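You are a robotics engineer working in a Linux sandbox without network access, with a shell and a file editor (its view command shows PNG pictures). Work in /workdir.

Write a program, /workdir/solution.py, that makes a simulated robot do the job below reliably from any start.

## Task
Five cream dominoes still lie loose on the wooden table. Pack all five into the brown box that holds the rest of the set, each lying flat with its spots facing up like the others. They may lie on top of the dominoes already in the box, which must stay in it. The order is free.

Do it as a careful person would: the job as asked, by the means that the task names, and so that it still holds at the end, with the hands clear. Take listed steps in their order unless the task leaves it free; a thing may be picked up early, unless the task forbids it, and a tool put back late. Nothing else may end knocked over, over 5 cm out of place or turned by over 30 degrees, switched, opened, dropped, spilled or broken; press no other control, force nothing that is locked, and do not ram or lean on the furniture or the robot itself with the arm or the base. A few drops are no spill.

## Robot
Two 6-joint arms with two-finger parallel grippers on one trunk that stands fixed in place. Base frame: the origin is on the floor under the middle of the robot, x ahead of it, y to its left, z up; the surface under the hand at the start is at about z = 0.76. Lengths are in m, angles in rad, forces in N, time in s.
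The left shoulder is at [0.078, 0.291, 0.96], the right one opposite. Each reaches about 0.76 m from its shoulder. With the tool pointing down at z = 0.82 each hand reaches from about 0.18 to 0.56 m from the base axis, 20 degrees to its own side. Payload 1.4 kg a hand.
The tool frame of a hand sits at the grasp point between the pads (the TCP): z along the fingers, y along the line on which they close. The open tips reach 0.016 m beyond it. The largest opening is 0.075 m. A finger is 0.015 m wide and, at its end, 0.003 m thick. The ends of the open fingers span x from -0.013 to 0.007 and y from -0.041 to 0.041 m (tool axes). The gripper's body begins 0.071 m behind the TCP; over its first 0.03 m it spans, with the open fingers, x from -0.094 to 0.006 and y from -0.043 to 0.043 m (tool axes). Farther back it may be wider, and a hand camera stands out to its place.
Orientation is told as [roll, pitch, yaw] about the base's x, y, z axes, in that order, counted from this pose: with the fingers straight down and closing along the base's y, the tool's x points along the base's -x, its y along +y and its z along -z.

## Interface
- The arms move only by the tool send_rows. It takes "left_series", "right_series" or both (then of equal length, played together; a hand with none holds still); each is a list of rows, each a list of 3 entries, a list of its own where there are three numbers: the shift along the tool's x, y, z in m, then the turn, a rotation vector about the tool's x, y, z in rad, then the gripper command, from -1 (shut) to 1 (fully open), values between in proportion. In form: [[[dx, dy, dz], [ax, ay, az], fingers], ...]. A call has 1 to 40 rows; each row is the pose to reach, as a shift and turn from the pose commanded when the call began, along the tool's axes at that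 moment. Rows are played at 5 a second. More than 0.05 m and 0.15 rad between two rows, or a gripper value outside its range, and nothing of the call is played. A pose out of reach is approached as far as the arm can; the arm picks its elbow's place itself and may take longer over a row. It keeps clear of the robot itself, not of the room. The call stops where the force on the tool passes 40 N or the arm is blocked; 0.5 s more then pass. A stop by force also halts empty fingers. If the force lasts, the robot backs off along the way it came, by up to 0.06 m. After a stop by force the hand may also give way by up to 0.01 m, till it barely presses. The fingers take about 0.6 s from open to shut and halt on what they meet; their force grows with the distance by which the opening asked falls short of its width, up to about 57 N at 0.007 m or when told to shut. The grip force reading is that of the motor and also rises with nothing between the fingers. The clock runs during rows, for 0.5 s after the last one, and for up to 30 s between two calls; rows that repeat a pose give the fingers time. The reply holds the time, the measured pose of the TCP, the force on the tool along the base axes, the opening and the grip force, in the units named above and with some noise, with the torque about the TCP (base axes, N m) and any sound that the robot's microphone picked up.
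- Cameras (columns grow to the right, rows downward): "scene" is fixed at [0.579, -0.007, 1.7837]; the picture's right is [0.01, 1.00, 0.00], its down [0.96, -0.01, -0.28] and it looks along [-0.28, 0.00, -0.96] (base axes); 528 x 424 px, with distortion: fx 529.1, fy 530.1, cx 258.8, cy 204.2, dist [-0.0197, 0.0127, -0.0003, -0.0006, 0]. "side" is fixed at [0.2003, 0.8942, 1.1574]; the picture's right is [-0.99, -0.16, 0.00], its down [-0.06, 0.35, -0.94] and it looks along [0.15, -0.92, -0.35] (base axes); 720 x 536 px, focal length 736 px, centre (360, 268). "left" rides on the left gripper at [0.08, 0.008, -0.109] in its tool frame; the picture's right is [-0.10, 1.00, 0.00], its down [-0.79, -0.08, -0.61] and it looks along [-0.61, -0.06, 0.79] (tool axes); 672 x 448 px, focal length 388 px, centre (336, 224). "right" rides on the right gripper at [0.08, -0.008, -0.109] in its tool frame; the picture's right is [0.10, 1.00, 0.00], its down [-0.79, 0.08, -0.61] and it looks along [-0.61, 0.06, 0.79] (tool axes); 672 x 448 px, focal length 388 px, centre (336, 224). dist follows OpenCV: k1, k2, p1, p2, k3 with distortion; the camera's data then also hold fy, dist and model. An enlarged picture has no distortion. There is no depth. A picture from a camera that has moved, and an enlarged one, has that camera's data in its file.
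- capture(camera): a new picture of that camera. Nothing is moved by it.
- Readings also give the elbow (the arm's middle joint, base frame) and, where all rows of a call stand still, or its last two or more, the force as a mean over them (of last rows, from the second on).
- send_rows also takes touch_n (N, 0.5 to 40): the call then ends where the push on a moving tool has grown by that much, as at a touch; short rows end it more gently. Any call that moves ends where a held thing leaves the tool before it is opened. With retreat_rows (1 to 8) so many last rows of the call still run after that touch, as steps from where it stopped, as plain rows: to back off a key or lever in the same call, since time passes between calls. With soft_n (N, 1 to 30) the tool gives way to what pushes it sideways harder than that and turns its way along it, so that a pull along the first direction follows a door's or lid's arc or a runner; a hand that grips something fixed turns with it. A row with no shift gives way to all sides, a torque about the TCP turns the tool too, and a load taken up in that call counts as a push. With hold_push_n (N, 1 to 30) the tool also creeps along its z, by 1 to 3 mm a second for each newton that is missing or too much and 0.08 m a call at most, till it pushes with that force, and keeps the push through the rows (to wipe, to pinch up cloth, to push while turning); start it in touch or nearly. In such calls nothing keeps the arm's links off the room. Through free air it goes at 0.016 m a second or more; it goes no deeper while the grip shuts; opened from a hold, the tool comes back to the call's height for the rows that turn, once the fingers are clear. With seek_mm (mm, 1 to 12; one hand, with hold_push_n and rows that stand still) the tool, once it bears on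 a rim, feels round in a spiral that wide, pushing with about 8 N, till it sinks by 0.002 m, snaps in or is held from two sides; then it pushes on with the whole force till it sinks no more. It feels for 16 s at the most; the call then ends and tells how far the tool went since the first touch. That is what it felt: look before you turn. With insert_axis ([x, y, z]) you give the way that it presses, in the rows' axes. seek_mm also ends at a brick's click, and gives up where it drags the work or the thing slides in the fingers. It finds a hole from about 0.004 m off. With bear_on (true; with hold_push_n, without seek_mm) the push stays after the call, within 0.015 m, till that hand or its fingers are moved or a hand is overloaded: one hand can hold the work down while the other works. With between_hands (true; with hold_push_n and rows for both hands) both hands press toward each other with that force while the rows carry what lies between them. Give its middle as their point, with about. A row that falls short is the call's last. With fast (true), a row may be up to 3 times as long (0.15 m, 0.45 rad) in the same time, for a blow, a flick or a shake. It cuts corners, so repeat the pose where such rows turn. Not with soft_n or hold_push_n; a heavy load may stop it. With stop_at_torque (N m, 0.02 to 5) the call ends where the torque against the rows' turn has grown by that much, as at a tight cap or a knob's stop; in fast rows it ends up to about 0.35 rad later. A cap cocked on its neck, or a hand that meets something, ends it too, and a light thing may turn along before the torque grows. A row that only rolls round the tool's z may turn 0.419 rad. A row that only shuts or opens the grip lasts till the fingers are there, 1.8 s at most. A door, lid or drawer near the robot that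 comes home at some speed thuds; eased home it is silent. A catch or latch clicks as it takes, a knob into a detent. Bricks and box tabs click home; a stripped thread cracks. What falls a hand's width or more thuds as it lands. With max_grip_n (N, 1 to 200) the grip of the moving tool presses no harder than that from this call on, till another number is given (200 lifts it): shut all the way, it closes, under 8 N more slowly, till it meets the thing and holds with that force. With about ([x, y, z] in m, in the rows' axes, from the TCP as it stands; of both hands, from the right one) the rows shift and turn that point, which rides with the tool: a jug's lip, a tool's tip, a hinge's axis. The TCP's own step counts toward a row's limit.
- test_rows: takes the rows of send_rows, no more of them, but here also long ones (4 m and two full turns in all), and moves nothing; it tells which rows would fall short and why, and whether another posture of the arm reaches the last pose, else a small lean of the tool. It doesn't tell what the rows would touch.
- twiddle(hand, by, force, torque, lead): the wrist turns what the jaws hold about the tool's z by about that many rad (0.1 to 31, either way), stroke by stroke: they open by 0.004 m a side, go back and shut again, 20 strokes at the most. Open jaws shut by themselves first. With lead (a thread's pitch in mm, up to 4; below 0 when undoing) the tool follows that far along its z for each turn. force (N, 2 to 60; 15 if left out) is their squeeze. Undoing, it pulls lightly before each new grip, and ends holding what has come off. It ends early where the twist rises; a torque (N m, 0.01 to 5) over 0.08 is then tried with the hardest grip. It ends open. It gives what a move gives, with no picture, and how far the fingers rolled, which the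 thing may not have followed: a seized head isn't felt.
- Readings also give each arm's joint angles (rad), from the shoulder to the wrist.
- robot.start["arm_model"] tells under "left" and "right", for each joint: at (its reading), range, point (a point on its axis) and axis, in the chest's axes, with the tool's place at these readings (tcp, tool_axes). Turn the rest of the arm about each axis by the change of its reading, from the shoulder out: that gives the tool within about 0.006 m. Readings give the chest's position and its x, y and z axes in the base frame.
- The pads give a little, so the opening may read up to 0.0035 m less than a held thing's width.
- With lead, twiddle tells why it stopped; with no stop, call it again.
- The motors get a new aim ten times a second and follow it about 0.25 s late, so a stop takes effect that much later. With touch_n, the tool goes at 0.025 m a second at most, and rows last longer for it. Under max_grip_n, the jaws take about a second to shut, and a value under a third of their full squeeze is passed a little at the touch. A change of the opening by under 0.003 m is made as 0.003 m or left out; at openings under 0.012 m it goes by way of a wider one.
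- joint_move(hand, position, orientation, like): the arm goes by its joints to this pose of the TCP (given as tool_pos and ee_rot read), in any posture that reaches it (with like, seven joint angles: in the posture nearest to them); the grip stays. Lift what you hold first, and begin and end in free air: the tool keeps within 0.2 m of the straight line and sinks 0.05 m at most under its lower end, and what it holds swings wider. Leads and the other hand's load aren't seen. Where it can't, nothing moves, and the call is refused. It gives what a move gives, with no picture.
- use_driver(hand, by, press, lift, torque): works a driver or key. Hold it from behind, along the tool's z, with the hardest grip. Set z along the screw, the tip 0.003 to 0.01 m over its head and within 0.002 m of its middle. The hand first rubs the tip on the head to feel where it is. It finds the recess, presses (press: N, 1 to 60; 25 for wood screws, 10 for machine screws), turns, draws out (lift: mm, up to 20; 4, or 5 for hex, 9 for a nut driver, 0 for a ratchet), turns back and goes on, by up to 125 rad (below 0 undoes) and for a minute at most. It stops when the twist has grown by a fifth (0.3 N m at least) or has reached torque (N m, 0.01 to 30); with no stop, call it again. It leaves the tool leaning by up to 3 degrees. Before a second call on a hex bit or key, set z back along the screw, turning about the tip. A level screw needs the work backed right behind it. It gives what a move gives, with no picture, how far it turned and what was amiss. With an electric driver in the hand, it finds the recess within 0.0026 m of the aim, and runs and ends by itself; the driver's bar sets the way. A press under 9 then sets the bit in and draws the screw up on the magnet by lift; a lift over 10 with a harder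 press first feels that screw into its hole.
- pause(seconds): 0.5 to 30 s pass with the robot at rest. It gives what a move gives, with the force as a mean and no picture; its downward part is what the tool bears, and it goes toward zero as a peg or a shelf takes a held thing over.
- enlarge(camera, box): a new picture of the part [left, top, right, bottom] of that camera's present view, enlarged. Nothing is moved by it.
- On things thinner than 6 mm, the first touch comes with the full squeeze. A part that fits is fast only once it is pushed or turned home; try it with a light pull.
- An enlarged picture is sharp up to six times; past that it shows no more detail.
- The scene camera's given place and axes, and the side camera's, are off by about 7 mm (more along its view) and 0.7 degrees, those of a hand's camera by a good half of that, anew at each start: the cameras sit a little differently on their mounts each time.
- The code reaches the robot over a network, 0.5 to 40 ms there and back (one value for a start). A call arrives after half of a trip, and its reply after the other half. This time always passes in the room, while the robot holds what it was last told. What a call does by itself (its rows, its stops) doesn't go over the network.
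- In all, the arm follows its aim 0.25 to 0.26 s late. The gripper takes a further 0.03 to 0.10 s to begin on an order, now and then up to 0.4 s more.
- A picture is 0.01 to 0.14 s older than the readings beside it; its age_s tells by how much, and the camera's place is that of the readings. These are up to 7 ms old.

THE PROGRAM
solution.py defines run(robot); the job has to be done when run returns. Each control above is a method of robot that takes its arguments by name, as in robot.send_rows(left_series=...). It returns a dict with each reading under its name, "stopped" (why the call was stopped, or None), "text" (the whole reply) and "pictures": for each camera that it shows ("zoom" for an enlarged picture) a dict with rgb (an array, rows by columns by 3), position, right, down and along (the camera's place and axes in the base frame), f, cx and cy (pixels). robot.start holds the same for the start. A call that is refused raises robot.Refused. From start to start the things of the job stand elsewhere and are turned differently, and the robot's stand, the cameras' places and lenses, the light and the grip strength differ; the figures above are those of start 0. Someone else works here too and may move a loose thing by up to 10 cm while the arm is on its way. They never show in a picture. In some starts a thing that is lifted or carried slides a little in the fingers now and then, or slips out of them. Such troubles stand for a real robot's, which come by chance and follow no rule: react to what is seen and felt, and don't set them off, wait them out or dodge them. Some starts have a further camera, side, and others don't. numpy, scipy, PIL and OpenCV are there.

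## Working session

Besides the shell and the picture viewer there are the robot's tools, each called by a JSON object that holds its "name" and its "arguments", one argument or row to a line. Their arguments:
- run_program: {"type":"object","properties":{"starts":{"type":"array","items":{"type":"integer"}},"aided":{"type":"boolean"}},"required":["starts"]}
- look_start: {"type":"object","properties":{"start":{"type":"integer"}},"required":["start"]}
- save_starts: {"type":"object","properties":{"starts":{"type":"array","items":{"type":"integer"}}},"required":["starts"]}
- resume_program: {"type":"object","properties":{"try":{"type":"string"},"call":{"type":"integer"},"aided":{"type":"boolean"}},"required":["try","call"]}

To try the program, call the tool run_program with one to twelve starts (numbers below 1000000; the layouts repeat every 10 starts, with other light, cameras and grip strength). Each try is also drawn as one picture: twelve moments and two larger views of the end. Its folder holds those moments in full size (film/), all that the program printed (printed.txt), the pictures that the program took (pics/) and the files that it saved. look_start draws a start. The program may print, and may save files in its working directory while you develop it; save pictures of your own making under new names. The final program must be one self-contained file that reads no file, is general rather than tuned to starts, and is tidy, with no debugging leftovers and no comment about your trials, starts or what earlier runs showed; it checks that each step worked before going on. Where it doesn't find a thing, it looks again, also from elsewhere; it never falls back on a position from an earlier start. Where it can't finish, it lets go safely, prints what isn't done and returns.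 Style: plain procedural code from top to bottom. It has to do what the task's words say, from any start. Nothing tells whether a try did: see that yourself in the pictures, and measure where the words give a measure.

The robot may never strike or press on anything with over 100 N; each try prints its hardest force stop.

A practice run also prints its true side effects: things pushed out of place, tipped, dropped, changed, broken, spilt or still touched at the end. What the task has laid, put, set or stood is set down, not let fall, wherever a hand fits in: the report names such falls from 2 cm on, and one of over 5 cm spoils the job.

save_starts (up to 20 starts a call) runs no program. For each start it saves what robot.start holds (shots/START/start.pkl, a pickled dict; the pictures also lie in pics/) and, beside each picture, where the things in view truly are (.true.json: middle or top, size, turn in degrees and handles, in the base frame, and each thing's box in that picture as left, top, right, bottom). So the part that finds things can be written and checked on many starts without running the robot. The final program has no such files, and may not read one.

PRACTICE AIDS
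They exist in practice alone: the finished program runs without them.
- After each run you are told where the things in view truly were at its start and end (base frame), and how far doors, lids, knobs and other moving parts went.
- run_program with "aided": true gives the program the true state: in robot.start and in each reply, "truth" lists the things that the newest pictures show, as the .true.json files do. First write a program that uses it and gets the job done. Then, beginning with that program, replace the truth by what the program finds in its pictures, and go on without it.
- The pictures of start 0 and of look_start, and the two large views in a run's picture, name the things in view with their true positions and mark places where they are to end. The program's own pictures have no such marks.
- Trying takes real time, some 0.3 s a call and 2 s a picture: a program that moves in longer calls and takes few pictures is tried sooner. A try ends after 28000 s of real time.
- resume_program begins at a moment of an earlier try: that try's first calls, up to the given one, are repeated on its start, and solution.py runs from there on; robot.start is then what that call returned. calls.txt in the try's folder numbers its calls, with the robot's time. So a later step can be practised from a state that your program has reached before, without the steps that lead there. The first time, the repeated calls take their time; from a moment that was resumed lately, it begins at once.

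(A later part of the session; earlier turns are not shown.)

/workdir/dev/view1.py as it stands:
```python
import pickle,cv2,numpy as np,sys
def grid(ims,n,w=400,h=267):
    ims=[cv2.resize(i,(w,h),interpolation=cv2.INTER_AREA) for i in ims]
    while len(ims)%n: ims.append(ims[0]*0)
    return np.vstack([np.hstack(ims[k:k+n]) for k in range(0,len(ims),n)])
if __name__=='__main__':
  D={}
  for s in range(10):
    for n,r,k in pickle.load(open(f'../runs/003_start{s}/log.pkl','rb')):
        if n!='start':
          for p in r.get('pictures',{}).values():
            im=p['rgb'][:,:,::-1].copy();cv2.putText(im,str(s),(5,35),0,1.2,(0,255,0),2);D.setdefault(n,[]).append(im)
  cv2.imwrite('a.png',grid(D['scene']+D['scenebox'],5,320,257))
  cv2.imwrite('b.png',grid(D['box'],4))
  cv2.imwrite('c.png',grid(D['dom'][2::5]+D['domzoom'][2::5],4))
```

```bash
cd /workdir/dev && cat src/d_plan.py src/e_job.py
```

```text
# ---------------------------------------------------------------- planning

def hand_points(arm, opening):
    """Points on the outside of the fingers, the gripper's body and the camera, in the tool's frame."""
    points = []
    for back in (0, 0.005, 0.01, 0.017, 0.025, 0.035, 0.045, 0.058, 0.075):
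        front = -0.007 - 0.85 * back - 1.4 * max(back - 0.058, 0)
        inner, outer = opening / 2, opening / 2 + 0.003 + 0.25 * back
        points += itertools.product(np.linspace(front, 0.007, 2 + int((0.007 - front) / 0.009)),
                                    (-outer, -inner, inner, outer), [TIP[2] - back])
    side = 0.053 + 0.16 * opening
    points += itertools.product(np.linspace(-0.097, 0.015, 8), np.linspace(-side, side, 9), (-0.062, -0.1))
    camera = itertools.product((-0.014, 0, 0.014), (-0.014, 0, 0.014), (-0.028, -0.012, 0.003))
    return np.vstack([points, apply(arm["mount"], list(camera))])


def outline(domino):
    """Points round the upper and lower edges of a domino."""
    return apply(domino, list(itertools.product(np.linspace(-LENGTH / 2, LENGTH / 2, 7),
                                                np.linspace(-WIDTH / 2, WIDTH / 2, 4), (-THICK, 0))))


def obstacles(world, but=None):
    """Blocks for the hand to keep off, as inverse poses and half sizes."""
    blocks, outside, height = [], BOX_INSIDE + BOX_WALL, (RIM - TABLE) / 2
    for side in (-1, 1):
        middle = side * (BOX_INSIDE + BOX_WALL / 2)
        blocks.append((world["box"] @ level_pose(middle[0], 0, RIM - LAYER - height), [BOX_WALL / 2, outside[1], height]))
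        blocks.append((world["box"] @ level_pose(0, middle[1], RIM - LAYER - height), [outside[0], BOX_WALL / 2, height]))
    for domino in [*world["loose"], *world["ours"].values()]:
        if domino is not but:
            blocks.append((domino["pose"] @ level_pose(0, 0, -THICK / 2), [LENGTH / 2, WIDTH / 2, THICK / 2]))
    if but is not None and in_box(world, but["pose"], BOX_WALL):
        blocks += [(cell["pose"] @ level_pose(0, 0, -THICK), [LENGTH / 2, WIDTH / 2, THICK / 2])
                   for cell in world["cells"].values() if apart(cell["pose"], but["pose"]) < 0.07]
    return np.array([inv(frame) for frame, _ in blocks]), np.array([half for _, half in blocks])


def clearance(points, blocks):
    frames, halves = blocks
    local = points @ frames[:, :3, :3].transpose(0, 2, 1) + frames[:, None, :3, 3]
    return math.sqrt((np.maximum(np.abs(local) - halves[:, None], 0) ** 2).sum(2).min())


def room_to_robot(arm, q, points):
    """How far these points of the hand keep from the robot's platform, and the camera from the shoulder."""
    read = tool_pose(arm, q)
    return min(np.linalg.norm(np.maximum(np.abs(apply(read, points)) - PLATFORM, 0), axis=1).min(),
               apart(read @ arm["mount"], level_pose(*arm["base"])) - 0.09)


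def off_the_robot(arm, tool):
    """This pose, shifted ahead as far as the open hand needs to be well clear of the robot."""
    tool = tool.copy()
    while tool[0, 3] < 0.35 and room_to_robot(arm, true_joints(arm, tool), hand_points(arm, FULL_OPENING)) < 0.015:
        tool[0, 3] += 0.01
    return tool


def hover_pose(arm, tool):
    """A tool pose above this one, from which the camera has the place well in view."""
    hover = tool_pose(arm, raised(joints_for(arm, tool), HOVER))
    back = np.r_[tool[:2, 0], 0]
    hover[:3, 3] += back * max((inv(hover) @ tool)[0, 3] + 0.01, 0) / (back @ back)
    return hover


def strain(arm, tool):
    """The cost of holding the true hand at this pose and above it; infinite where it can't be done."""
    cost = 0
    for q in (joints_for(arm, tool), true_joints(arm, tool)):
        if any((p < LOWEST).any() or (p > HIGHEST).any() for p in (q, raised(q, NEAR))):
            return math.inf
        cost += 20 * max(0.7 - q[2], 0) ** 2 + 2 * max(abs(q[5]) - 1.4, 0) + 0.1 * abs(q[5]) + 0.3 * abs(q[4])
    q = true_joints(arm, hover_pose(arm, tool))
    return math.inf if (q < LOWEST).any() or (q > HIGHEST).any() else cost


def tightness(arm, tool, points, blocks):
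    """The cost of bringing these points of the hand down to this pose among the blocks."""
    q, aim = joints_for(arm, tool), true_joints(arm, tool)
    swept = np.vstack([apply(tool_pose(arm, raised(q, height)), points) for height in (0, 0.012, 0.03)])
    room = min(clearance(swept, blocks), *(room_to_robot(arm, raised(aim, height), points) for height in (0, NEAR)))
    return 4 * max(1 - room / 0.013, 0) ** 2 if room > 0.003 else math.inf


def free_slots(world):
    """Places for a domino on the top layer, with their costs, the cheapest first."""
    cells = [cell["pose"] for cell in world["cells"].values() if cell["checked"] and abs(cell["pose"][2, 3] - LAYER) < 0.004]
    taken = [domino["pose"] for domino in world["ours"].values() if domino["pose"][2, 3] > LAYER + 0.002]
    roomy = [cell for cell in cells if all(apart(cell, other) > 0.058 for other in taken)]
    options = [(0, cell[:2, 3], 0) for cell in cells]
    for a, b in itertools.combinations(cells, 2):
        along, across = np.abs((inv(a) @ b)[:2, 3])
        if along < LENGTH + 0.01 and across < 0.006:
            options.append((1, (a + b)[:2, 3] / 2, 0))
        elif along < 0.006 and across < WIDTH + 0.013:
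            options.append((3, (a + b)[:2, 3] / 2, math.pi / 2))
    slots = []
    for cost, middle, turn in options:
        slot = level_pose(*middle, LAYER + THICK, yaw_of(world["box"]) + turn)
        if all(apart(slot, other) > WIDTH for other in taken):
            cost += 0.1 * (TO_PACK - 1 - len(taken)) * sum(apart(slot, cell) < 0.058 for cell in roomy)
            slots += [(cost, slot), (cost, slot @ level_pose(0, 0, 0, math.pi))]
    return sorted(slots, key=lambda entry: entry[0])


def laying_pose(held, width, slot, tip):
    """The tool pose that sets a held domino on a slot, tipped about the closing line if need be."""
    axes = slot[:3, :3] @ held[:3, :3].T @ rot([0, tip, 0])
    tool = pose(axes, slot[:3, 3] - axes @ held[:3, 3])
    fingertips = list(itertools.product((-TIP[0], TIP[0]), (-width / 2, width / 2), [TIP[2]]))
    tool[2, 3] += slot[2, 3] - THICK - apply(tool, np.vstack([corners(held), fingertips]))[:, 2].min()
    return tool


def plan_laying(arm, held, width, slots, blocks, limit=math.inf):
    """The cheapest way to lay a held domino on one of the slots, if one costs less than the limit."""
    shapes = [(cost, gap, np.vstack([hand_points(arm, width + gap), outline(held)])) for cost, gap in ((0, 0.016), (0.5, 0.008))]
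    best = None
    for tip_cost, tip in ((0, 0), (2, 0.12), (2, -0.12), (5, 0.25), (5, -0.25)):
        for slot_cost, slot in slots:
            if tip_cost + slot_cost >= limit:
                break
            tool = laying_pose(held, width, slot, tip)
            reach_cost = tip_cost + slot_cost + strain(arm, tool)
            for gap_cost, gap, points in shapes:
                if reach_cost + gap_cost < limit:
                    cost = reach_cost + gap_cost + tightness(arm, tool, points, blocks)
                    if cost < limit:
                        limit, best = cost, {"cost": cost, "slot": slot, "tip": tip, "gap": gap, "tool": tool}
    return best


def grasps():
    """Tool poses in a domino's frame, with their costs and the width between the pads.

    A pitched hand reaches farther, and farther still if it comes askew, so that the closing
    fingers turn the domino into line. "held" is the domino's pose in the tool's frame after that.
    """
    for quarter, pitch in itertools.product(range(4), np.radians(np.arange(0, 51, 5))):
        lengthwise, axes = quarter % 2, rot([0, -pitch, 0]) @ DOWN
        shifts = (0,) if lengthwise else (0, -0.01, 0.013)
        skews = (0,) if lengthwise or pitch < 0.6 else (0, -0.3, 0.3, -0.6, 0.6)
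        for shift, skew in itertools.product(shifts, skews):
            if shift and abs(skew) > 0.3:
                continue
            square = level_pose(0, 0, 0, quarter * math.pi / 2) @ pose(axes, [shift - 0.005, 0, TIP_GAP - THICK] - axes @ TIP)
            yield {"cost": 1.5 * lengthwise + 80 * abs(shift) + 2 * pitch + 4 * pitch ** 2 + 6 * abs(skew),
                   "grasp": level_pose(0, 0, 0, skew) @ square, "held": inv(square),
                   "width": LENGTH if lengthwise else WIDTH, "span": LENGTH if lengthwise else WIDTH + 0.04 * abs(skew),
                   "margin": 0.024 if pitch < 0.5 else 0.036}


def past_trouble(world, arm, tool):
    """The cost of trying again what has gone wrong before."""
    return sum(1 + 3 * (hand == arm["hand"] and angle_between(tried, tool) < 0.15)
               for hand, tried in world["trouble"] if apart(tried, tool) < 0.03)


def plan_packing(arms, world, dominoes):
    """The cheapest choice of arm, domino, grasp and slot, or None."""
    slots, options = free_slots(world), []
    for arm, domino in itertools.product(arms, dominoes):
        if apart(domino["pose"], level_pose(*arm["base"])) < 0.75:
            for option in grasps():
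                tool = domino["pose"] @ option["grasp"]
                option["cost"] += strain(arm, tool) + past_trouble(world, arm, tool) + (0 if domino["name"] else 3)
                options.append({**option, "arm": arm, "domino": domino})
    best, limit = None, math.inf
    for option in sorted(options, key=lambda option: option["cost"]):
        if not slots or option["cost"] + slots[0][0] >= limit:
            break
        arm, domino = option["arm"], option["domino"]
        blocks, tool = obstacles(world, domino), domino["pose"] @ option["grasp"]
        openings = [min(option["span"] + gap, FULL_OPENING) for gap in (option["margin"], 0.012)]
        cost, opening = min((option["cost"] + extra + tightness(arm, tool, hand_points(arm, opening), blocks), opening)
                            for extra, opening in enumerate(openings))
        laying = plan_laying(arm, option["held"], option["width"], slots, blocks, limit - cost) if cost < limit else None
        if laying:
            limit = cost + laying["cost"]
            best = {**option, "cost": limit, "opening": opening, "laying": laying}
    return best


# ---------------------------------------------------------------- looking around

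def visit_viewpoints(arm, place):
    """Take the hand camera to one view of a place after another."""
    offset = place[:2, 3] - arm["base"][:2]
    turn, lean = math.atan2(offset[1], offset[0]), np.clip(3 * (np.linalg.norm(offset) - 0.52), 0, 0.4)
    outward = np.array([math.cos(turn), math.sin(turn), 0])
    for short, twist in ((0.07, 0), (0.06, 1.2), (0.06, -1.2), (0.13, 0.5), (0.03, -0.5)):
        axes = hand_axes(turn, -lean, 0, twist)
        view = pose(axes, place[:3, 3] - axes @ [-short, 0, 0.11])
        view[2, 3] = max(view[2, 3], RIM + HOVER)
        view[:3, 3] += outward * max(0.25 - apart(view, level_pose(*arm["base"])), 0)
        while joints_for(arm, view)[2] < 0.6:
            view[:3, 3] -= 0.01 * outward
        rise(arm, RIM + HOVER - 0.01)
        glide(arm, joints_for(arm, off_the_robot(arm, view)))
        yield


def view_box(arm, world, place, enough):
    """Look at a place in the box from one viewpoint after another, until enough says so."""
    for _ in visit_viewpoints(arm, place):
        if look_in_box(arm, world, hand_picture(arm), place) and enough():
            return


def inspect_box(arms, world):
    """Learn the heights of the faces in the box, and how the dominoes lie that have been added."""
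    def mapped(share):
        return np.mean([cell["checked"] for cell in world["cells"].values()]) >= share

    for arm, share in zip(arms, (0.5, 0.85)):
        if not arm["errors"] or not mapped(0.5):
            view_box(arm, world, world["box"], lambda: mapped(share))
            park(arm)
    for name in list(world["ours"]):
        place = world["ours"][name]["pose"]
        for arm in sorted(arms, key=lambda arm: apart(level_pose(*arm["base"]), place)):
            if not world["ours"][name]["checked"]:
                view_box(arm, world, place, lambda: world["ours"][name]["checked"])
                park(arm)


def search_table(arms, world):
    """Look with the hand cameras for dominoes that the scene camera does not show."""
    for arm in arms:
        for x, y in ((0.3, 0.42), (0.55, 0.42), (0.6, 0.12), (0.3, 0.12)):
            place = level_pose(x, y * arm["side"], TABLE + THICK)
            next(visit_viewpoints(arm, place))
            camera = true_pose(arm) @ arm["mount"]
            for face in read_faces(hand_picture(arm), inv(camera) @ place, 0.18):
                if face["whole"] and face["name"] not in [*world["cells"], *(domino["name"] for domino in world["loose"])]:
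                    note_loose(world, {"name": face["name"], "pose": camera @ face["pose"]})
        view_box(arm, world, world["box"], lambda: len(world["ours"]) + len(world["loose"]) >= TO_PACK)
        park(arm)


def find_domino(arm, world, domino):
    """Get a clear look at a domino, from here or else from other viewpoints."""
    for _ in itertools.chain([None], visit_viewpoints(arm, domino["pose"])):
        if look_at(arm, domino, 0.11) in ("there", "moved") and domino["name"]:
            return
    world["blanks"].append(domino["pose"])
    raise Setback("no domino shows there")


# ---------------------------------------------------------------- the steps of a round

def steer(arm, target, height, look, slack):
    """Bring the true hand to a height above a pose, by moving and looking in turn.

    target gives that pose, which a look may change; slack is how far off the hand may stay.
    """
    for attempt in range(5):
        goal = raised(true_joints(arm, target()), height)
        glide(arm, goal, 0.012)
        settle(arm, goal, 0.6 * slack)
        look()
        wanted = tool_pose(arm, raised(true_joints(arm, target()), height))
        allowed = slack * (1 + 0.3 * attempt)
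        if (abs(wanted[2, 3] - arm["read"][2, 3]) < allowed and apart(wanted, arm["read"]) < 2 * allowed
                and angle_between(wanted, arm["read"]) < 22 * allowed):
            return
    raise Setback("the hand does not get to where it should")


def hover_over_domino(world, job):
    """Go above the job's domino, and return the job that suits what the hand sees there."""
    arm, domino = job["arm"], job["domino"]
    for attempt in range(5):
        tool = domino["pose"] @ job["grasp"]
        goal = true_joints(arm, off_the_robot(arm, hover_pose(arm, tool)))
        there = tool_pose(arm, goal)
        if attempt and apart(there, arm["read"]) < 0.03 and angle_between(there, arm["read"]) < 0.2:
            return job
        world["trying"] = (arm["hand"], tool)
        glide(arm, goal)
        if attempt:
            look_at(arm, domino, 0.11)
        else:
            find_domino(arm, world, domino)
        job = plan_packing([arm], world, [domino])
        if job is None:
            raise Setback("no grasp of this hand suits the domino")
    raise Setback("no grasp settles")


def take(job):
    """Close in on the domino and grip it. Returns it with its pose in the tool's frame."""
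    arm, domino = job["arm"], job["domino"]

    def look():
        # One that was missed before, and then found unmoved from above, is only hidden from this camera.
        sight = look_at(arm, domino, 0.015)
        if sight == "moved" or sight == "gone" and not domino.get("missed"):
            domino["missed"] = sight == "gone"
            raise Setback(f"the domino has {sight}")

    arm["opening"] = job["opening"]
    steer(arm, lambda: domino["pose"] @ job["grasp"], NEAR, look, 0.003)
    steer(arm, lambda: domino["pose"] @ job["grasp"], 0, look, 0.0012)
    load = {"name": domino["name"], "pose": job["held"].copy(), "width": job["width"]}
    load["pose"][[0, 2], 3] = (inv(true_pose(arm)) @ domino["pose"])[[0, 2], 3]
    set_fingers(arm, 0)
    check_grip(arm, load)
    return load


def holds(arm, load):
    return -0.005 < arm["width"] - load["width"] < 0.003


def check_grip(arm, load):
    if not holds(arm, load):
        raise Setback("the domino is not between the fingers")


def lowest_point(tool, load):
    return min(corners(tool @ load["pose"])[:, 2].min(), apply(tool, TIP)[2])


def lift(arm, load):
    """Raise the held domino until it clears the box's rim and all that it may meet on the way."""
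    goal = raised(arm["q"], max(CARRY - lowest_point(true_pose(arm), load), 0.015))
    glide(arm, goal, 0.012)
    settle(arm, goal, 0.003)


def set_down(arm, load, goal, gap):
    """Lower the held domino to these joint angles, let it go and rise."""
    glide(arm, goal, 0.006)
    settle(arm, goal, 0.001)
    check_grip(arm, load)
    set_fingers(arm, load["width"] + gap)
    glide(arm, raised(arm["q"], 0.04), 0.01)
    set_fingers(arm, FULL_OPENING)


def lay(arm, world, load):
    """Carry the held domino to the box and set it down on the top layer. Returns where."""
    lift(arm, load)
    look_at_held(arm, hand_picture(arm), load)
    laying = None

    def target():
        return laying_pose(load["pose"], load["width"], laying["slot"], laying["tip"])

    def look():
        picture = hand_picture(arm)
        check_grip(arm, load)
        look_at_held(arm, picture, load)
        look_in_box(arm, world, picture, laying["slot"], load["name"])

    for _ in range(4):
        laying = plan_laying(arm, load["pose"], load["width"], free_slots(world), obstacles(world))
        if laying is None:
            raise Setback("no place in the box suits this grip")
        goal = raised(true_joints(arm, target()), CARRY - LAYER)
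        if apart(tool_pose(arm, goal), arm["read"]) < 0.015 and angle_between(tool_pose(arm, goal), arm["read"]) < 0.15:
            break
        glide(arm, goal, 0.03)
        look()
    steer(arm, target, 0.006, look, 0.002)
    set_down(arm, load, true_joints(arm, target()), laying["gap"])
    return laying["slot"]


def put_back(arm, load, tool, floor):
    """Set the held domino down where it was taken, with the tool as it was there."""
    lift(arm, load)
    goal = raised(true_joints(arm, tool), floor - lowest_point(tool, load))
    glide(arm, raised(goal, CARRY + THICK - floor), 0.03)
    set_down(arm, load, goal, 0.012)


def pack_one(world, job):
    arm, domino = job["arm"], job["domino"]
    load = take(hover_over_domino(world, job))
    name, tool = load["name"], true_pose(arm)
    floor = lowest_point(tool, load)
    world["names"].add(name)
    world["ours"].pop(name, None)
    world["loose"] = [other for other in world["loose"] if other is not domino]
    try:
        slot = lay(arm, world, load)
    except Setback:
        if arm["opening"] == 0 and holds(arm, load):
            put_back(arm, load, tool, floor)
        raise
    world["ours"][name] = {"name": name, "pose": slot, "checked": False}
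    look_in_box(arm, world, hand_picture(arm), slot)
    if not world["ours"][name]["checked"]:
        view_box(arm, world, slot, lambda: world["ours"][name]["checked"])
    if not is_packed(world, name):
        raise Setback("the domino does not show flat in the box")


def count_packed(world):
    return sum(is_packed(world, name) for name in world["ours"])


def unpacked(world):
    """The dominoes that lie loose, or askew in the box. Nameless patches count only while some are missing."""
    named = [domino for domino in world["loose"] if domino["name"]]
    nameless = [domino for domino in world["loose"] if not domino["name"] and len(named) + len(world["ours"]) < TO_PACK
                and all(apart(domino["pose"], blank) > 0.01 for blank in world["blanks"])]
    return named + nameless + [domino for name, domino in world["ours"].items() if domino["checked"] and not is_packed(world, name)]


def play_round(robot, arms, world):
    """Take stock, then pack one domino. Returns whether there is more to try."""
    for arm in arms:
        park(arm)
    survey(robot, arms, world)
    inspect_box(arms, world)
    if count_packed(world) >= TO_PACK:
        return False
    if not unpacked(world):
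        search_table(arms, world)
    job = plan_packing(arms, world, unpacked(world))
    if job:
        pack_one(world, job)
    return job is not None


def run(robot):
    arms = [make_arm(robot, hand) for hand in ("left", "right")]
    world = {"box": None, "cells": {}, "loose": [], "names": set(), "ours": {}, "blanks": [], "trouble": [], "trying": None}
    for arm in arms:
        try:
            calibrate_mount(arm)
            park(arm)
        except Setback as setback:
            print("Setback:", setback)
    for _ in range(ROUNDS):
        world["trying"] = None
        try:
            if not play_round(robot, arms, world):
                break
        except (Setback, robot.Refused) as setback:
            print("Setback:", setback)
            world["trouble"] += [world["trying"]] if world["trying"] else []
    for arm in arms:
        try:
            park(arm)
        except Setback as setback:
            print("Setback:", setback)
    packed = count_packed(world)
    print("All five dominoes are packed." if packed >= TO_PACK else f"Not done: only {packed} of {TO_PACK} dominoes are seen packed.")
```

View /workdir/runs/023_start43/film.png

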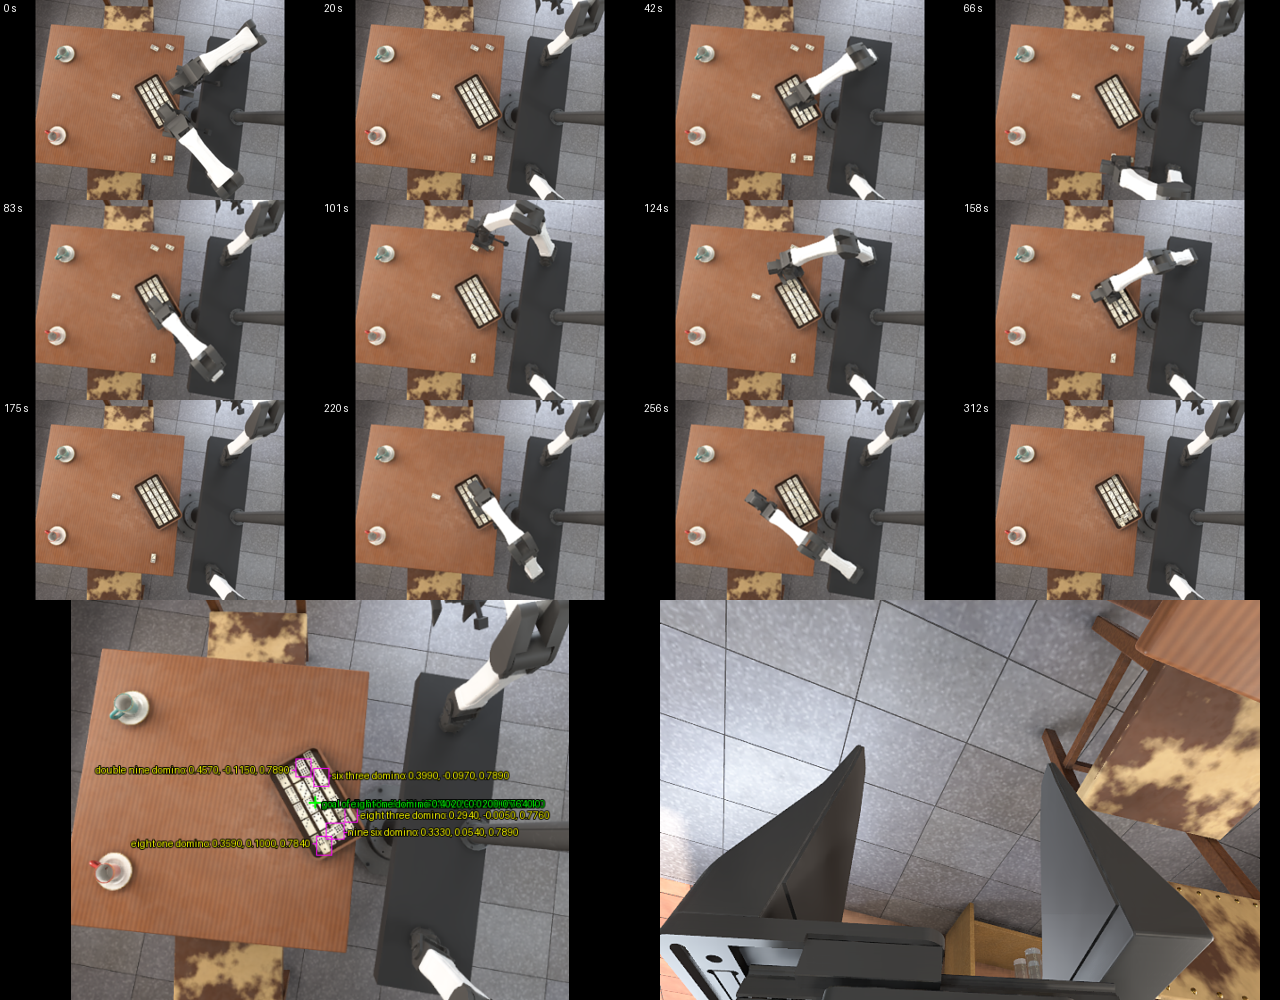

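```bash
cd /workdir && ls runs/023_start43 runs/023_start43/film && cat dev/src/z_debug.py && cat runs/023_start43/trace.txt | head -200
```

```text
runs/023_start43:
calls.txt
film
film.png
log.pkl
pics
printed.txt
reads.pkl
solution.py
trace.txt

runs/023_start43/film:
00_0s.png
01_20s.png
02_42s.png
03_66s.png
04_83s.png
05_101s.png
06_124s.png
07_158s.png
08_175s.png
09_220s.png
10_256s.png
11_312s.png


# ======== development tracing (not part of the final program) ========
import functools, pickle, time, traceback
np.set_printoptions(precision=1, suppress=True, linewidth=200)
_LOG = []; _S = {"t": 0, "truth": {}}
class _Proxy:
    def __init__(s, r): s._r = r; s.start = r.start; s.Refused = r.Refused
    def __getattr__(s, n):
        f = getattr(s._r, n)
        def g(**k):
            try: rep = f(**k)
            except s.Refused as e:
                print("   REFUSED", n, e); _LOG.append((n, k, str(e))); raise
            _LOG.append((n, k, rep)); _S["t"] = rep.get("time", _S["t"])
            for t in rep.get("truth") or []: _S["truth"][t["name"]] = t
            if rep.get("stopped"): print("   STOPPED", rep["stopped"])
            return rep
        return g
_OUT = []; _print = print
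def _p(*a): _OUT.append(" ".join(["[%5.1f #%d]" % (_S["t"], len(_LOG)), *map(str, a)]))
def print(*a): _p("!!", *a); _print("%d#%d" % (_S["t"], len(_LOG)), *a)
def _d(T): return "(%.0f %.0f %.1f y%.0f t%.1f)" % (*T[:3, 3] * 1000, math.degrees(yaw_of(T)), math.degrees(tilt_of(T)))
def _e(arm): e = error_near(arm, arm["read"]); return "err %s %s bend %.2f" % (e[:3] * 1000, np.degrees(e[3:]), arm["q"][2])
def _trace(name, show):
    if name not in globals(): return
    f = globals()[name]
    @functools.wraps(f)
    def g(*a, **k):
        t0 = time.process_time(); n0 = len(_LOG); r = f(*a, **k); _S["n"] = len(_LOG) - n0; _S["cpu"] = time.process_time() - t0
        m = show(r, *a, **k)
        if m: _p(name, m)
        return r
    globals()[name] = g
def _lay(l): return l and "slot %s tip %.2f gap %.3f c%.1f" % (_d(l["slot"]), l["tip"], l["gap"], l["cost"])
_trace("calibrate_mount", lambda r, arm: "%s %s calls %d" % (arm["hand"], arm["mount"][:3, 3] * 1000, _S["n"]))
_trace("survey", lambda r, robot, arms, w: "box %s faces %d loose %s" % (_d(w["box"]), len(w["cells"]), [(d["name"], _d(d["pose"])) for d in w["loose"]]))
_trace("plan_packing", lambda j, *a, **k: None if len(a) > 3 else "none" if not j else "%s %s c%.1f w%.3f open %.3f pitch %.0f grasp %s %s cpu %.1f" % (j["arm"]["hand"], j["domino"]["name"], j["cost"], j["width"], j["opening"], 180 - math.degrees(tilt_of(j["grasp"])), _d(j["grasp"]), _lay(j["laying"]), _S["cpu"]))
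_trace("look_at", lambda r, arm, d, *a, **k: "%s %s %s tool-in-dom %s %s" % (d["name"], r, _d(d["pose"]), apply(inv(d["pose"]) @ true_pose(arm), TIP) * 1000, _e(arm)))
_trace("look_at_held", lambda r, arm, p, l: "%s %s %s w%.4f" % (r, l["pose"][:3, 3] * 1000, "pitch %.1f roll %.1f" % (math.degrees(math.asin(l["pose"][0, 2])), math.degrees(math.asin(l["pose"][1, 2]))), arm["width"]))
_trace("look_in_box", lambda r, arm, w, *a, **k: "%s %s tipz %.1f checked %d ours %s" % (r, _e(arm), apply(true_pose(arm), TIP)[2] * 1000, sum(f["checked"] for f in w["cells"].values()), [_d(f["pose"]) for f in list(w["ours"].values())[-1:] if f["checked"]]))
_trace("settle", lambda r, arm, goal, *a: _S["n"] and "n=%d miss %s" % (_S["n"], (arm["read"] - tool_pose(arm, goal))[:3, 3] * 1000))
_READS = []; _rf = read_faces
def read_faces(p, plane, half):
    import sys; _READS.append((len(_LOG), sys._getframe(1).f_code.co_name, plane, half)); return _rf(p, plane, half)
_run = run
def run(robot):
    try: _run(_Proxy(robot))
    except Exception: print(traceback.format_exc())
    _p("end"); open("trace.txt", "w").write("\n".join(_OUT) + "\n")
    pickle.dump((robot.start, _LOG), open("log.pkl", "wb")); pickle.dump(_READS, open("reads.pkl", "wb"))
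[  4.1 #4] calibrate_mount left [ 73.1   3.5 -96.3] calls 4
[ 14.9 #12] calibrate_mount right [  77.    -6.1 -106.6] calls 6
[ 20.0 #24] survey box (399 -19 784.0 y-50 t0.0) faces 20 loose [((9, 9), '(383 -360 770.0 y163 t0.0)'), ((9, 6), '(474 -340 770.0 y163 t0.0)'), ((6, 3), '(648 -5 770.0 y173 t0.0)'), ((8, 1), '(283 292 770.0 y-172 t0.0)'), ((8, 3), '(367 308 770.0 y-88 t0.0)')]
[ 28.3 #26] look_in_box True err [-2.7  6.8 -2. ] [ 0.7 -1.8  0.6] bend 0.99 tipz 878.0 checked 17 ours []
[ 42.5 #30] look_in_box True err [-4.3 -0.5 -0.3] [ 0.1 -2.6 -3.4] bend 1.17 tipz 878.1 checked 19 ours []
[ 49.9 #32] plan_packing left (8, 1) c1.3 w0.025 open 0.049 pitch 0 grasp (-1 0 8.0 y-0 t180.0) slot (319 52 794.0 y130 t0.0) tip 0.00 gap 0.016 c1.2 cpu 0.6
[ 54.4 #34] look_at (8, 1) there (283 292 770.0 y-172 t0.0) tool-in-dom [22.1 12.1 73. ] err [-7.6 -5.2  0.1] [-0.5 -2.6  0.4] bend 2.01
[ 54.4 #34] plan_packing left (8, 1) c1.3 w0.025 open 0.049 pitch 0 grasp (-1 0 8.0 y-0 t180.0) slot (319 52 794.0 y130 t0.0) tip 0.00 gap 0.016 c1.2 cpu 0.1
[ 57.7 #36] settle n=1 miss [-0.1 -0.3 -1.3]
[ 57.7 #37] look_at (8, 1) there (283 292 770.0 y-172 t0.0) tool-in-dom [ 5.2 -0.1 29.5] err [-6.7 -5.   0.9] [-0.5 -2.6  0.5] bend 2.02
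[ 60.6 #39] settle n=1 miss [-0.1 -0.4  0.2]
[ 60.6 #40] look_at (8, 1) there (283 292 770.0 y-172 t0.0) tool-in-dom [ 4.5  1.8 -7.4] err [-5.8 -6.2  1.3] [-0.1 -2.5  0.2] bend 2.08
[ 65.5 #43] look_at_held True [-0.1 -0.3  7.2] pitch 0.4 roll -0.1 w0.0241
[ 69.5 #45] look_at_held True [ 0.1 -0.3  6.9] pitch 0.2 roll 0.0 w0.0241
[ 69.5 #45] look_in_box True err [-2.5  6.8 -1.2] [ 0.7 -1.7  0.6] bend 1.39 tipz 812.6 checked 20 ours []
[ 71.2 #47] look_at_held True [ 0.  -0.3  7. ] pitch 0.2 roll 0.0 w0.0241
[ 71.2 #47] look_in_box True err [-4.7  4.9 -1. ] [ 0.8 -1.8  0.3] bend 1.37 tipz 810.2 checked 20 ours []
[ 72.9 #49] look_at_held True [ 0.  -0.3  6.9] pitch 0.2 roll 0.0 w0.0241
[ 72.9 #49] look_in_box True err [-4.6  5.1 -0.8] [ 0.9 -1.9  0.2] bend 1.37 tipz 791.7 checked 20 ours []
[ 75.6 #51] settle n=1 miss [1.  0.1 0.5]
[ 81.0 #55] look_in_box True err [-4.4  5.1 -1.7] [ 0.8 -1.8  0.4] bend 1.38 tipz 822.3 checked 20 ours ['(346 74 794.0 y130 t0.0)']
[ 90.5 #63] survey box (399 -19 784.0 y-50 t0.0) faces 20 loose [((9, 9), '(383 -360 770.0 y163 t0.0)'), ((9, 6), '(474 -340 770.0 y163 t0.0)'), ((6, 3), '(648 -5 770.0 y173 t0.0)'), ((8, 3), '(367 308 770.0 y-88 t0.0)')]
[ 90.5 #63] plan_packing right (9, 9) c1.2 w0.025 open 0.049 pitch 0 grasp (-1 0 8.0 y-0 t180.0) slot (455 -112 794.0 y130 t0.0) tip 0.00 gap 0.016 c1.2 cpu 0.5
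[ 95.9 #65] look_at (9, 9) there (383 -360 770.0 y163 t0.0) tool-in-dom [25.3 -1.4 72.8] err [0.1 1.8 0.2] [-0.4 -1.6 -3.4] bend 1.59
[ 95.9 #65] plan_packing right (9, 9) c1.2 w0.025 open 0.049 pitch 0 grasp (-1 0 8.0 y-0 t180.0) slot (455 -112 794.0 y130 t0.0) tip 0.00 gap 0.016 c1.2 cpu 0.1
[ 98.3 #67] look_at (9, 9) there (383 -360 770.0 y163 t0.0) tool-in-dom [16.  -2.  29.1] err [0.6 4.  0.7] [-0.2 -1.5 -3.1] bend 1.60
[101.2 #69] settle n=1 miss [0.3 0.3 0. ]
[101.2 #70] look_at (9, 9) there (383 -360 770.0 y163 t0.0) tool-in-dom [ 4.5 -1.3 -8.3] err [1.2 4.8 0.4] [-0.3 -1.4 -3.1] bend 1.60
[106.4 #73] look_at_held True [1.6 0.2 7.8] pitch -0.1 roll 0.0 w0.0242
[110.2 #75] look_at_held True [1.7 0.2 7.7] pitch -0.2 roll 0.0 w0.0242
[110.2 #75] look_in_box True err [-1.9  1.5 -0.5] [-0.2 -2.3 -3.5] bend 1.08 tipz 810.3 checked 20 ours ['(346 74 794.0 y130 t0.0)']
[115.0 #79] settle n=3 miss [ 0.7  0.6 -0.1]
[115.0 #80] look_at_held True [1.7 0.2 7.6] pitch -0.2 roll -0.0 w0.0242
[115.0 #80] look_in_box True err [-2.2  1.5 -0.8] [-0.2 -2.  -3.4] bend 1.09 tipz 791.2 checked 20 ours ['(346 74 794.0 y130 t0.0)']
[121.8 #85] look_in_box True err [-2.4  1.9 -1.5] [-0.1 -2.  -3.3] bend 1.07 tipz 823.3 checked 20 ours ['(455 -111 794.0 y130 t0.0)']
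[129.3 #93] survey box (400 -19 784.0 y-50 t0.0) faces 20 loose [((9, 6), '(474 -340 770.0 y163 t0.0)'), ((6, 3), '(648 -5 770.0 y173 t0.0)'), ((8, 3), '(367 308 770.0 y-88 t0.0)')]
[129.3 #93] plan_packing right (9, 6) c1.1 w0.025 open 0.049 pitch 0 grasp (-1 0 8.0 y-0 t180.0) slot (413 -8 794.0 y130 t0.0) tip 0.00 gap 0.016 c1.0 cpu 0.4
[135.5 #95] look_at (9, 6) there (474 -340 770.0 y163 t0.0) tool-in-dom [24.9  6.4 72.3] err [-1.   3.9 -0.7] [-0.8 -1.7 -3.4] bend 1.06
[135.5 #95] plan_packing right (9, 6) c1.1 w0.025 open 0.049 pitch 0 grasp (-1 0 8.0 y-0 t180.0) slot (413 -8 794.0 y130 t0.0) tip 0.00 gap 0.016 c1.0 cpu 0.2
[138.0 #97] look_at (9, 6) there (474 -340 770.0 y163 t0.0) tool-in-dom [12.4 -0.4 31.1] err [-0.6  4.5 -0.2] [-0.6 -1.6 -3.3] bend 1.05
[144.9 #103] settle n=5 miss [1.4 0.3 0.3]
[144.9 #104] look_at (9, 6) there (474 -340 770.0 y163 t0.0) tool-in-dom [ 3.2 -1.8 -7.9] err [ 0.2  5.5 -0.3] [-0.7 -1.7 -3.3] bend 1.03
[148.0 #107] settle n=2 miss [ 0.6 -0.2  0.2]
[148.0 #108] look_at (9, 6) there (474 -340 770.0 y163 t0.0) tool-in-dom [ 5.2 -0.6 -8.2] err [-0.4  6.4 -0.8] [-0.5 -1.7 -3.1] bend 1.04
[152.9 #111] look_at_held True [1.4 0.1 7.9] pitch 0.1 roll 0.1 w0.0241
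[157.5 #113] look_at_held True [1.4 0.1 7.8] pitch -0.0 roll 0.1 w0.0241
[157.5 #113] look_in_box True err [-1.6 -1.  -2.1] [-0.3 -2.4 -3.3] bend 1.00 tipz 808.9 checked 20 ours ['(456 -112 794.0 y130 t0.0)']
[160.4 #115] settle n=1 miss [0.5 0.6 0.2]
[160.4 #116] look_at_held True [1.4 0.1 7.8] pitch -0.0 roll 0.1 w0.0241
[160.4 #116] look_in_box True err [-1.1 -1.5 -1.9] [-0.3 -2.1 -3.3] bend 1.00 tipz 792.2 checked 20 ours ['(456 -112 794.0 y130 t0.0)']
[167.2 #121] look_in_box True err [-1.8 -0.6 -3.1] [-0.1 -2.1 -3.4] bend 1.01 tipz 823.0 checked 20 ours ['(411 -8 794.0 y130 t0.0)']
[175.4 #129] survey box (400 -19 784.0 y-50 t0.0) faces 20 loose [((6, 3), '(648 -5 770.0 y173 t0.0)'), ((8, 3), '(367 308 770.0 y-88 t0.0)')]
[175.4 #129] plan_packing left (8, 3) c1.2 w0.025 open 0.049 pitch 0 grasp (1 0 8.0 y180 t180.0) slot (352 12 794.0 y-50 t0.0) tip 0.00 gap 0.016 c0.9 cpu 0.3
[186.2 #132] look_at (8, 3) there (367 308 770.0 y-88 t0.0) tool-in-dom [-17.3 -16.   70.4] err [-8.6 -3.8 -1.7] [ 0.7 -2.9  0.7] bend 1.84
[186.2 #132] plan_packing left (8, 3) c1.2 w0.025 open 0.049 pitch 0 grasp (1 0 8.0 y180 t180.0) slot (352 12 794.0 y-50 t0.0) tip 0.00 gap 0.016 c0.9 cpu 0.2
[188.6 #134] look_at (8, 3) there (367 308 770.0 y-88 t0.0) tool-in-dom [-6.3 -3.9 30.8] err [-8.1 -3.3 -1.1] [ 0.8 -2.6  0.6] bend 1.88
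[194.3 #139] settle n=4 miss [ 0.7 -0.1 -0.4]
[194.3 #140] look_at (8, 3) there (367 308 770.0 y-88 t0.0) tool-in-dom [-4.1  1.  -8.6] err [-7.9 -4.1 -1.3] [ 0.9 -2.7  0.4] bend 1.90
[200.1 #143] settle n=1 miss [ 0.1 -0.3  0.4]
[200.1 #144] look_at_held True [ 2.  -0.3  7.4] pitch -0.0 roll -0.5 w0.0242
[204.3 #146] look_at_held True [ 2.1 -0.3  7.3] pitch -0.1 roll -0.4 w0.0242
[204.3 #146] look_in_box True err [-2.1  8.4 -1.9] [ 0.9 -1.7  0.4] bend 1.05 tipz 810.7 checked 20 ours ['(411 -8 794.0 y130 t0.0)']
[210.0 #151] settle n=4 miss [-1.1  0.6 -1.1]
[210.0 #152] look_at_held True [ 2.  -0.3  7.4] pitch -0.0 roll -0.5 w0.0242
[210.0 #152] look_in_box True err [-1.4  8.6 -2.1] [ 0.9 -1.7  0.5] bend 1.05 tipz 790.1 checked 20 ours ['(411 -8 794.0 y130 t0.0)']
[212.6 #154] settle n=1 miss [ 0.8 -0.3 -0. ]
[218.0 #158] look_in_box True err [-1.9  7.6 -3.2] [ 0.8 -1.7  0.6] bend 1.04 tipz 822.6 checked 20 ours ['(353 11 794.0 y-50 t0.0)']
[227.4 #166] survey box (400 -19 784.0 y-50 t0.0) faces 20 loose [((6, 3), '(648 -5 770.0 y173 t0.0)')]
[227.4 #166] plan_packing left (6, 3) c7.5 w0.025 open 0.073 pitch 45 grasp (11 -3 7.9 y-17 t135.0) slot (293 31 794.0 y130 t0.0) tip 0.00 gap 0.008 c1.1 cpu 0.3
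[237.4 #169] look_at (6, 3) unclear (648 -5 770.0 y173 t0.0) tool-in-dom [ 95.8 -28.9  72.3] err [-1.9  7.6 -3.2] [ 0.8 -1.7  0.6] bend 1.28
[241.0 #172] look_at (6, 3) there (648 -5 770.0 y173 t0.0) tool-in-dom [126.7 -50.4  83.1] err [-8.4  5.5 -3.8] [ 0.9 -0.9  0.1] bend 0.68
[241.0 #172] plan_packing left (6, 3) c7.8 w0.025 open 0.073 pitch 45 grasp (21 -6 7.9 y-17 t135.0) slot (293 31 794.0 y130 t0.0) tip 0.00 gap 0.008 c1.1 cpu 0.3
[243.8 #174] look_at (6, 3) unclear (648 -5 770.0 y173 t0.0) tool-in-dom [105.3 -33.5  70.2] err [-8.4  5.5 -3.8] [ 0.9 -0.9  0.1] bend 1.32
[243.8 #174] plan_packing left (6, 3) c7.8 w0.025 open 0.073 pitch 45 grasp (21 -6 7.9 y-17 t135.0) slot (293 31 794.0 y130 t0.0) tip 0.00 gap 0.008 c1.1 cpu 0.3
[247.7 #176] look_at (6, 3) unclear (648 -5 770.0 y173 t0.0) tool-in-dom [17.8 -4.7 31.6] err [-8.4  5.5 -3.8] [ 0.9 -0.9  0.1] bend 0.63
[249.7 #178] look_at (6, 3) unclear (648 -5 770.0 y173 t0.0) tool-in-dom [14.9 -4.  -7.9] err [-8.4  5.5 -3.8] [ 0.9 -0.9  0.1] bend 0.64
[256.5 #181] settle n=1 miss [0.9 0.7 1.9]
[256.5 #182] look_at_held False [-10.    0.   21.3] pitch -45.0 roll 0.0 w0.0239
[261.6 #184] look_at_held False [-10.    0.   21.3] pitch -45.0 roll 0.0 w0.0239
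[261.6 #184] look_in_box True err [68.1  9.7 -7.7] [ 1.2 -3.9  4.1] bend 2.37 tipz 812.5 checked 20 ours ['(353 11 794.0 y-50 t0.0)']
[264.4 #186] look_at_held False [-10.    0.   21.3] pitch -45.0 roll 0.0 w0.0239
[264.4 #186] look_in_box True err [ 5.   8.9 -6.6] [ 1.2 -0.9 -0.6] bend 1.70 tipz 810.0 checked 20 ours ['(353 11 794.0 y-50 t0.0)']
[271.0 #192] settle n=5 miss [ 3.6 -2.6  2.8]
[271.0 #193] look_at_held False [-10.    0.   21.3] pitch -45.0 roll 0.0 w0.0239
[271.0 #193] look_in_box False err [ 5.   8.9 -6.6] [ 1.2 -0.9 -0.6] bend 1.71 tipz 795.0 checked 20 ours ['(353 11 794.0 y-50 t0.0)']
[277.1 #199] settle n=5 miss [ 2.5 -2.5  2.6]
[277.1 #200] look_at_held False [-10.    0.   21.3] pitch -45.0 roll 0.0 w0.0239
[277.1 #200] look_in_box False err [ 5.   8.9 -6.6] [ 1.2 -0.9 -0.6] bend 1.72 tipz 794.8 checked 20 ours ['(353 11 794.0 y-50 t0.0)']
[281.7 #204] settle n=3 miss [ 1.3 -0.7  1. ]
[286.5 #208] look_in_box True err [ 0.9 11.2 -6.6] [ 1.4 -0.6  0.1] bend 1.73 tipz 806.0 checked 20 ours ['(398 -94 794.0 y131 t0.0)']
[296.5 #217] survey box (398 -20 784.0 y-51 t0.0) faces 20 loose []
[304.6 #219] look_in_box True err [-3.9  4.6 -1.7] [ 0.5 -2.   0.7] bend 1.56 tipz 881.4 checked 20 ours ['(395 -95 794.0 y130 t0.0)']
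[312.1 #221] !! All five dominoes are packed.
[312.1 #221] end
```

```bash
cd /workdir && sed -n 176,225p runs/023_start43/calls.txt | cut -c1-220; cat dev/show.py dev/looks.py; ls runs/023_start43/pics | tail -50 | tr '\n' ' '
```

```text
176 247.7 s capture
177 249.7 s send_rows
178 249.7 s capture
179 253.2 s send_rows
180 255.6 s send_rows
181 256.5 s send_rows
182 256.5 s capture
183 261.6 s send_rows
184 261.6 s capture
185 264.4 s send_rows
186 264.4 s capture
187 266.3 s send_rows
188 267.2 s send_rows
189 268.1 s send_rows
190 269.1 s send_rows
191 270.1 s send_rows
192 271.0 s send_rows
193 271.0 s capture
194 272.4 s send_rows
195 273.3 s send_rows
196 274.2 s send_rows
197 275.3 s send_rows
198 276.2 s send_rows
199 277.1 s send_rows
200 277.1 s capture
201 278.9 s send_rows
202 279.8 s send_rows
203 280.8 s send_rows
204 281.7 s send_rows
205 282.8 s send_rows
206 285.1 s send_rows
207 286.5 s send_rows
208 286.5 s capture
209 288.7 s send_rows
210 295.8 s send_rows
211 296.5 s joint_move
212 296.6 s capture
213 296.7 s enlarge
214 297.3 s enlarge
215 298.1 s enlarge
216 298.1 s enlarge
217 298.2 s enlarge
218 304.6 s send_rows
219 304.6 s capture
220 311.3 s send_rows
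221 312.1 s joint_move
import pickle,sys,cv2,numpy as np
from view1 import grid
run=sys.argv[1];st,L=pickle.load(open(f'../runs/{run}/log.pkl','rb'));ims=[]
for a in sys.argv[2:]:
    k=int(a)-1
    while L[k][0] not in('capture','enlarge'): k+=1
    im=list(L[k][2]['pictures'].values())[0]['rgb'][:,:,::-1].copy();cv2.putText(im,str(k+1),(5,30),0,1,(0,255,0),2);ims.append(im)
n=len(ims);cv2.imwrite('a.png',grid(ims,min(n,3),*((672,448) if n<3 else (480,320))))
import pickle,sys
from main import *
from t15 import drawn
from view1 import grid
ims=[]
for a in sys.argv[1:]:
    run,ks=a.split(':');ks=[int(k) for k in ks.split(',')]
    st,L=pickle.load(open(f'../runs/{run}/log.pkl','rb'));R=pickle.load(open(f'../runs/{run}/reads.pkl','rb'))
    for k in ks:
        k,c,plane,half=[r for r in R if r[0]==k][0]
        pic=list(L[k-1][2]['pictures'].values())[0];im=pic['rgb'][:,:,::-1].copy();cv2.putText(im,f'{run[4:]} {k}',(5,30),0,1,(0,255,0),2)
        ims.append(im);ims.append(drawn(pic,plane,min(half,0.06) if c!='look_in_box' else half))
cv2.imwrite('a.png',grid(ims,4,420,300))
179_left.json 179_left.png 185_left.json 185_left.png 190_scene.json 190_scene.png 191_zoom.json 191_zoom.png 192_zoom.json 192_zoom.png 193_zoom.json 193_zoom.png 194_zoom.json 194_zoom.png 197_left.json 197_left.png 201_left.json 201_left.png 203_left.json 203_left.png 205_left.json 205_left.png 207_left.json 207_left.png 212_left.json 212_left.png 214_left.json 214_left.png 216_left.json 216_left.png 224_left.json 224_left.png 231_left.json 231_left.png 240_left.json 240_left.png 244_scene.json 244_scene.png 245_zoom.json 245_zoom.png 246_zoom.json 246_zoom.png 247_zoom.json 247_zoom.png 248_zoom.json 248_zoom.png 249_zoom.json 249_zoom.png 251_left.json 251_left.png 
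```

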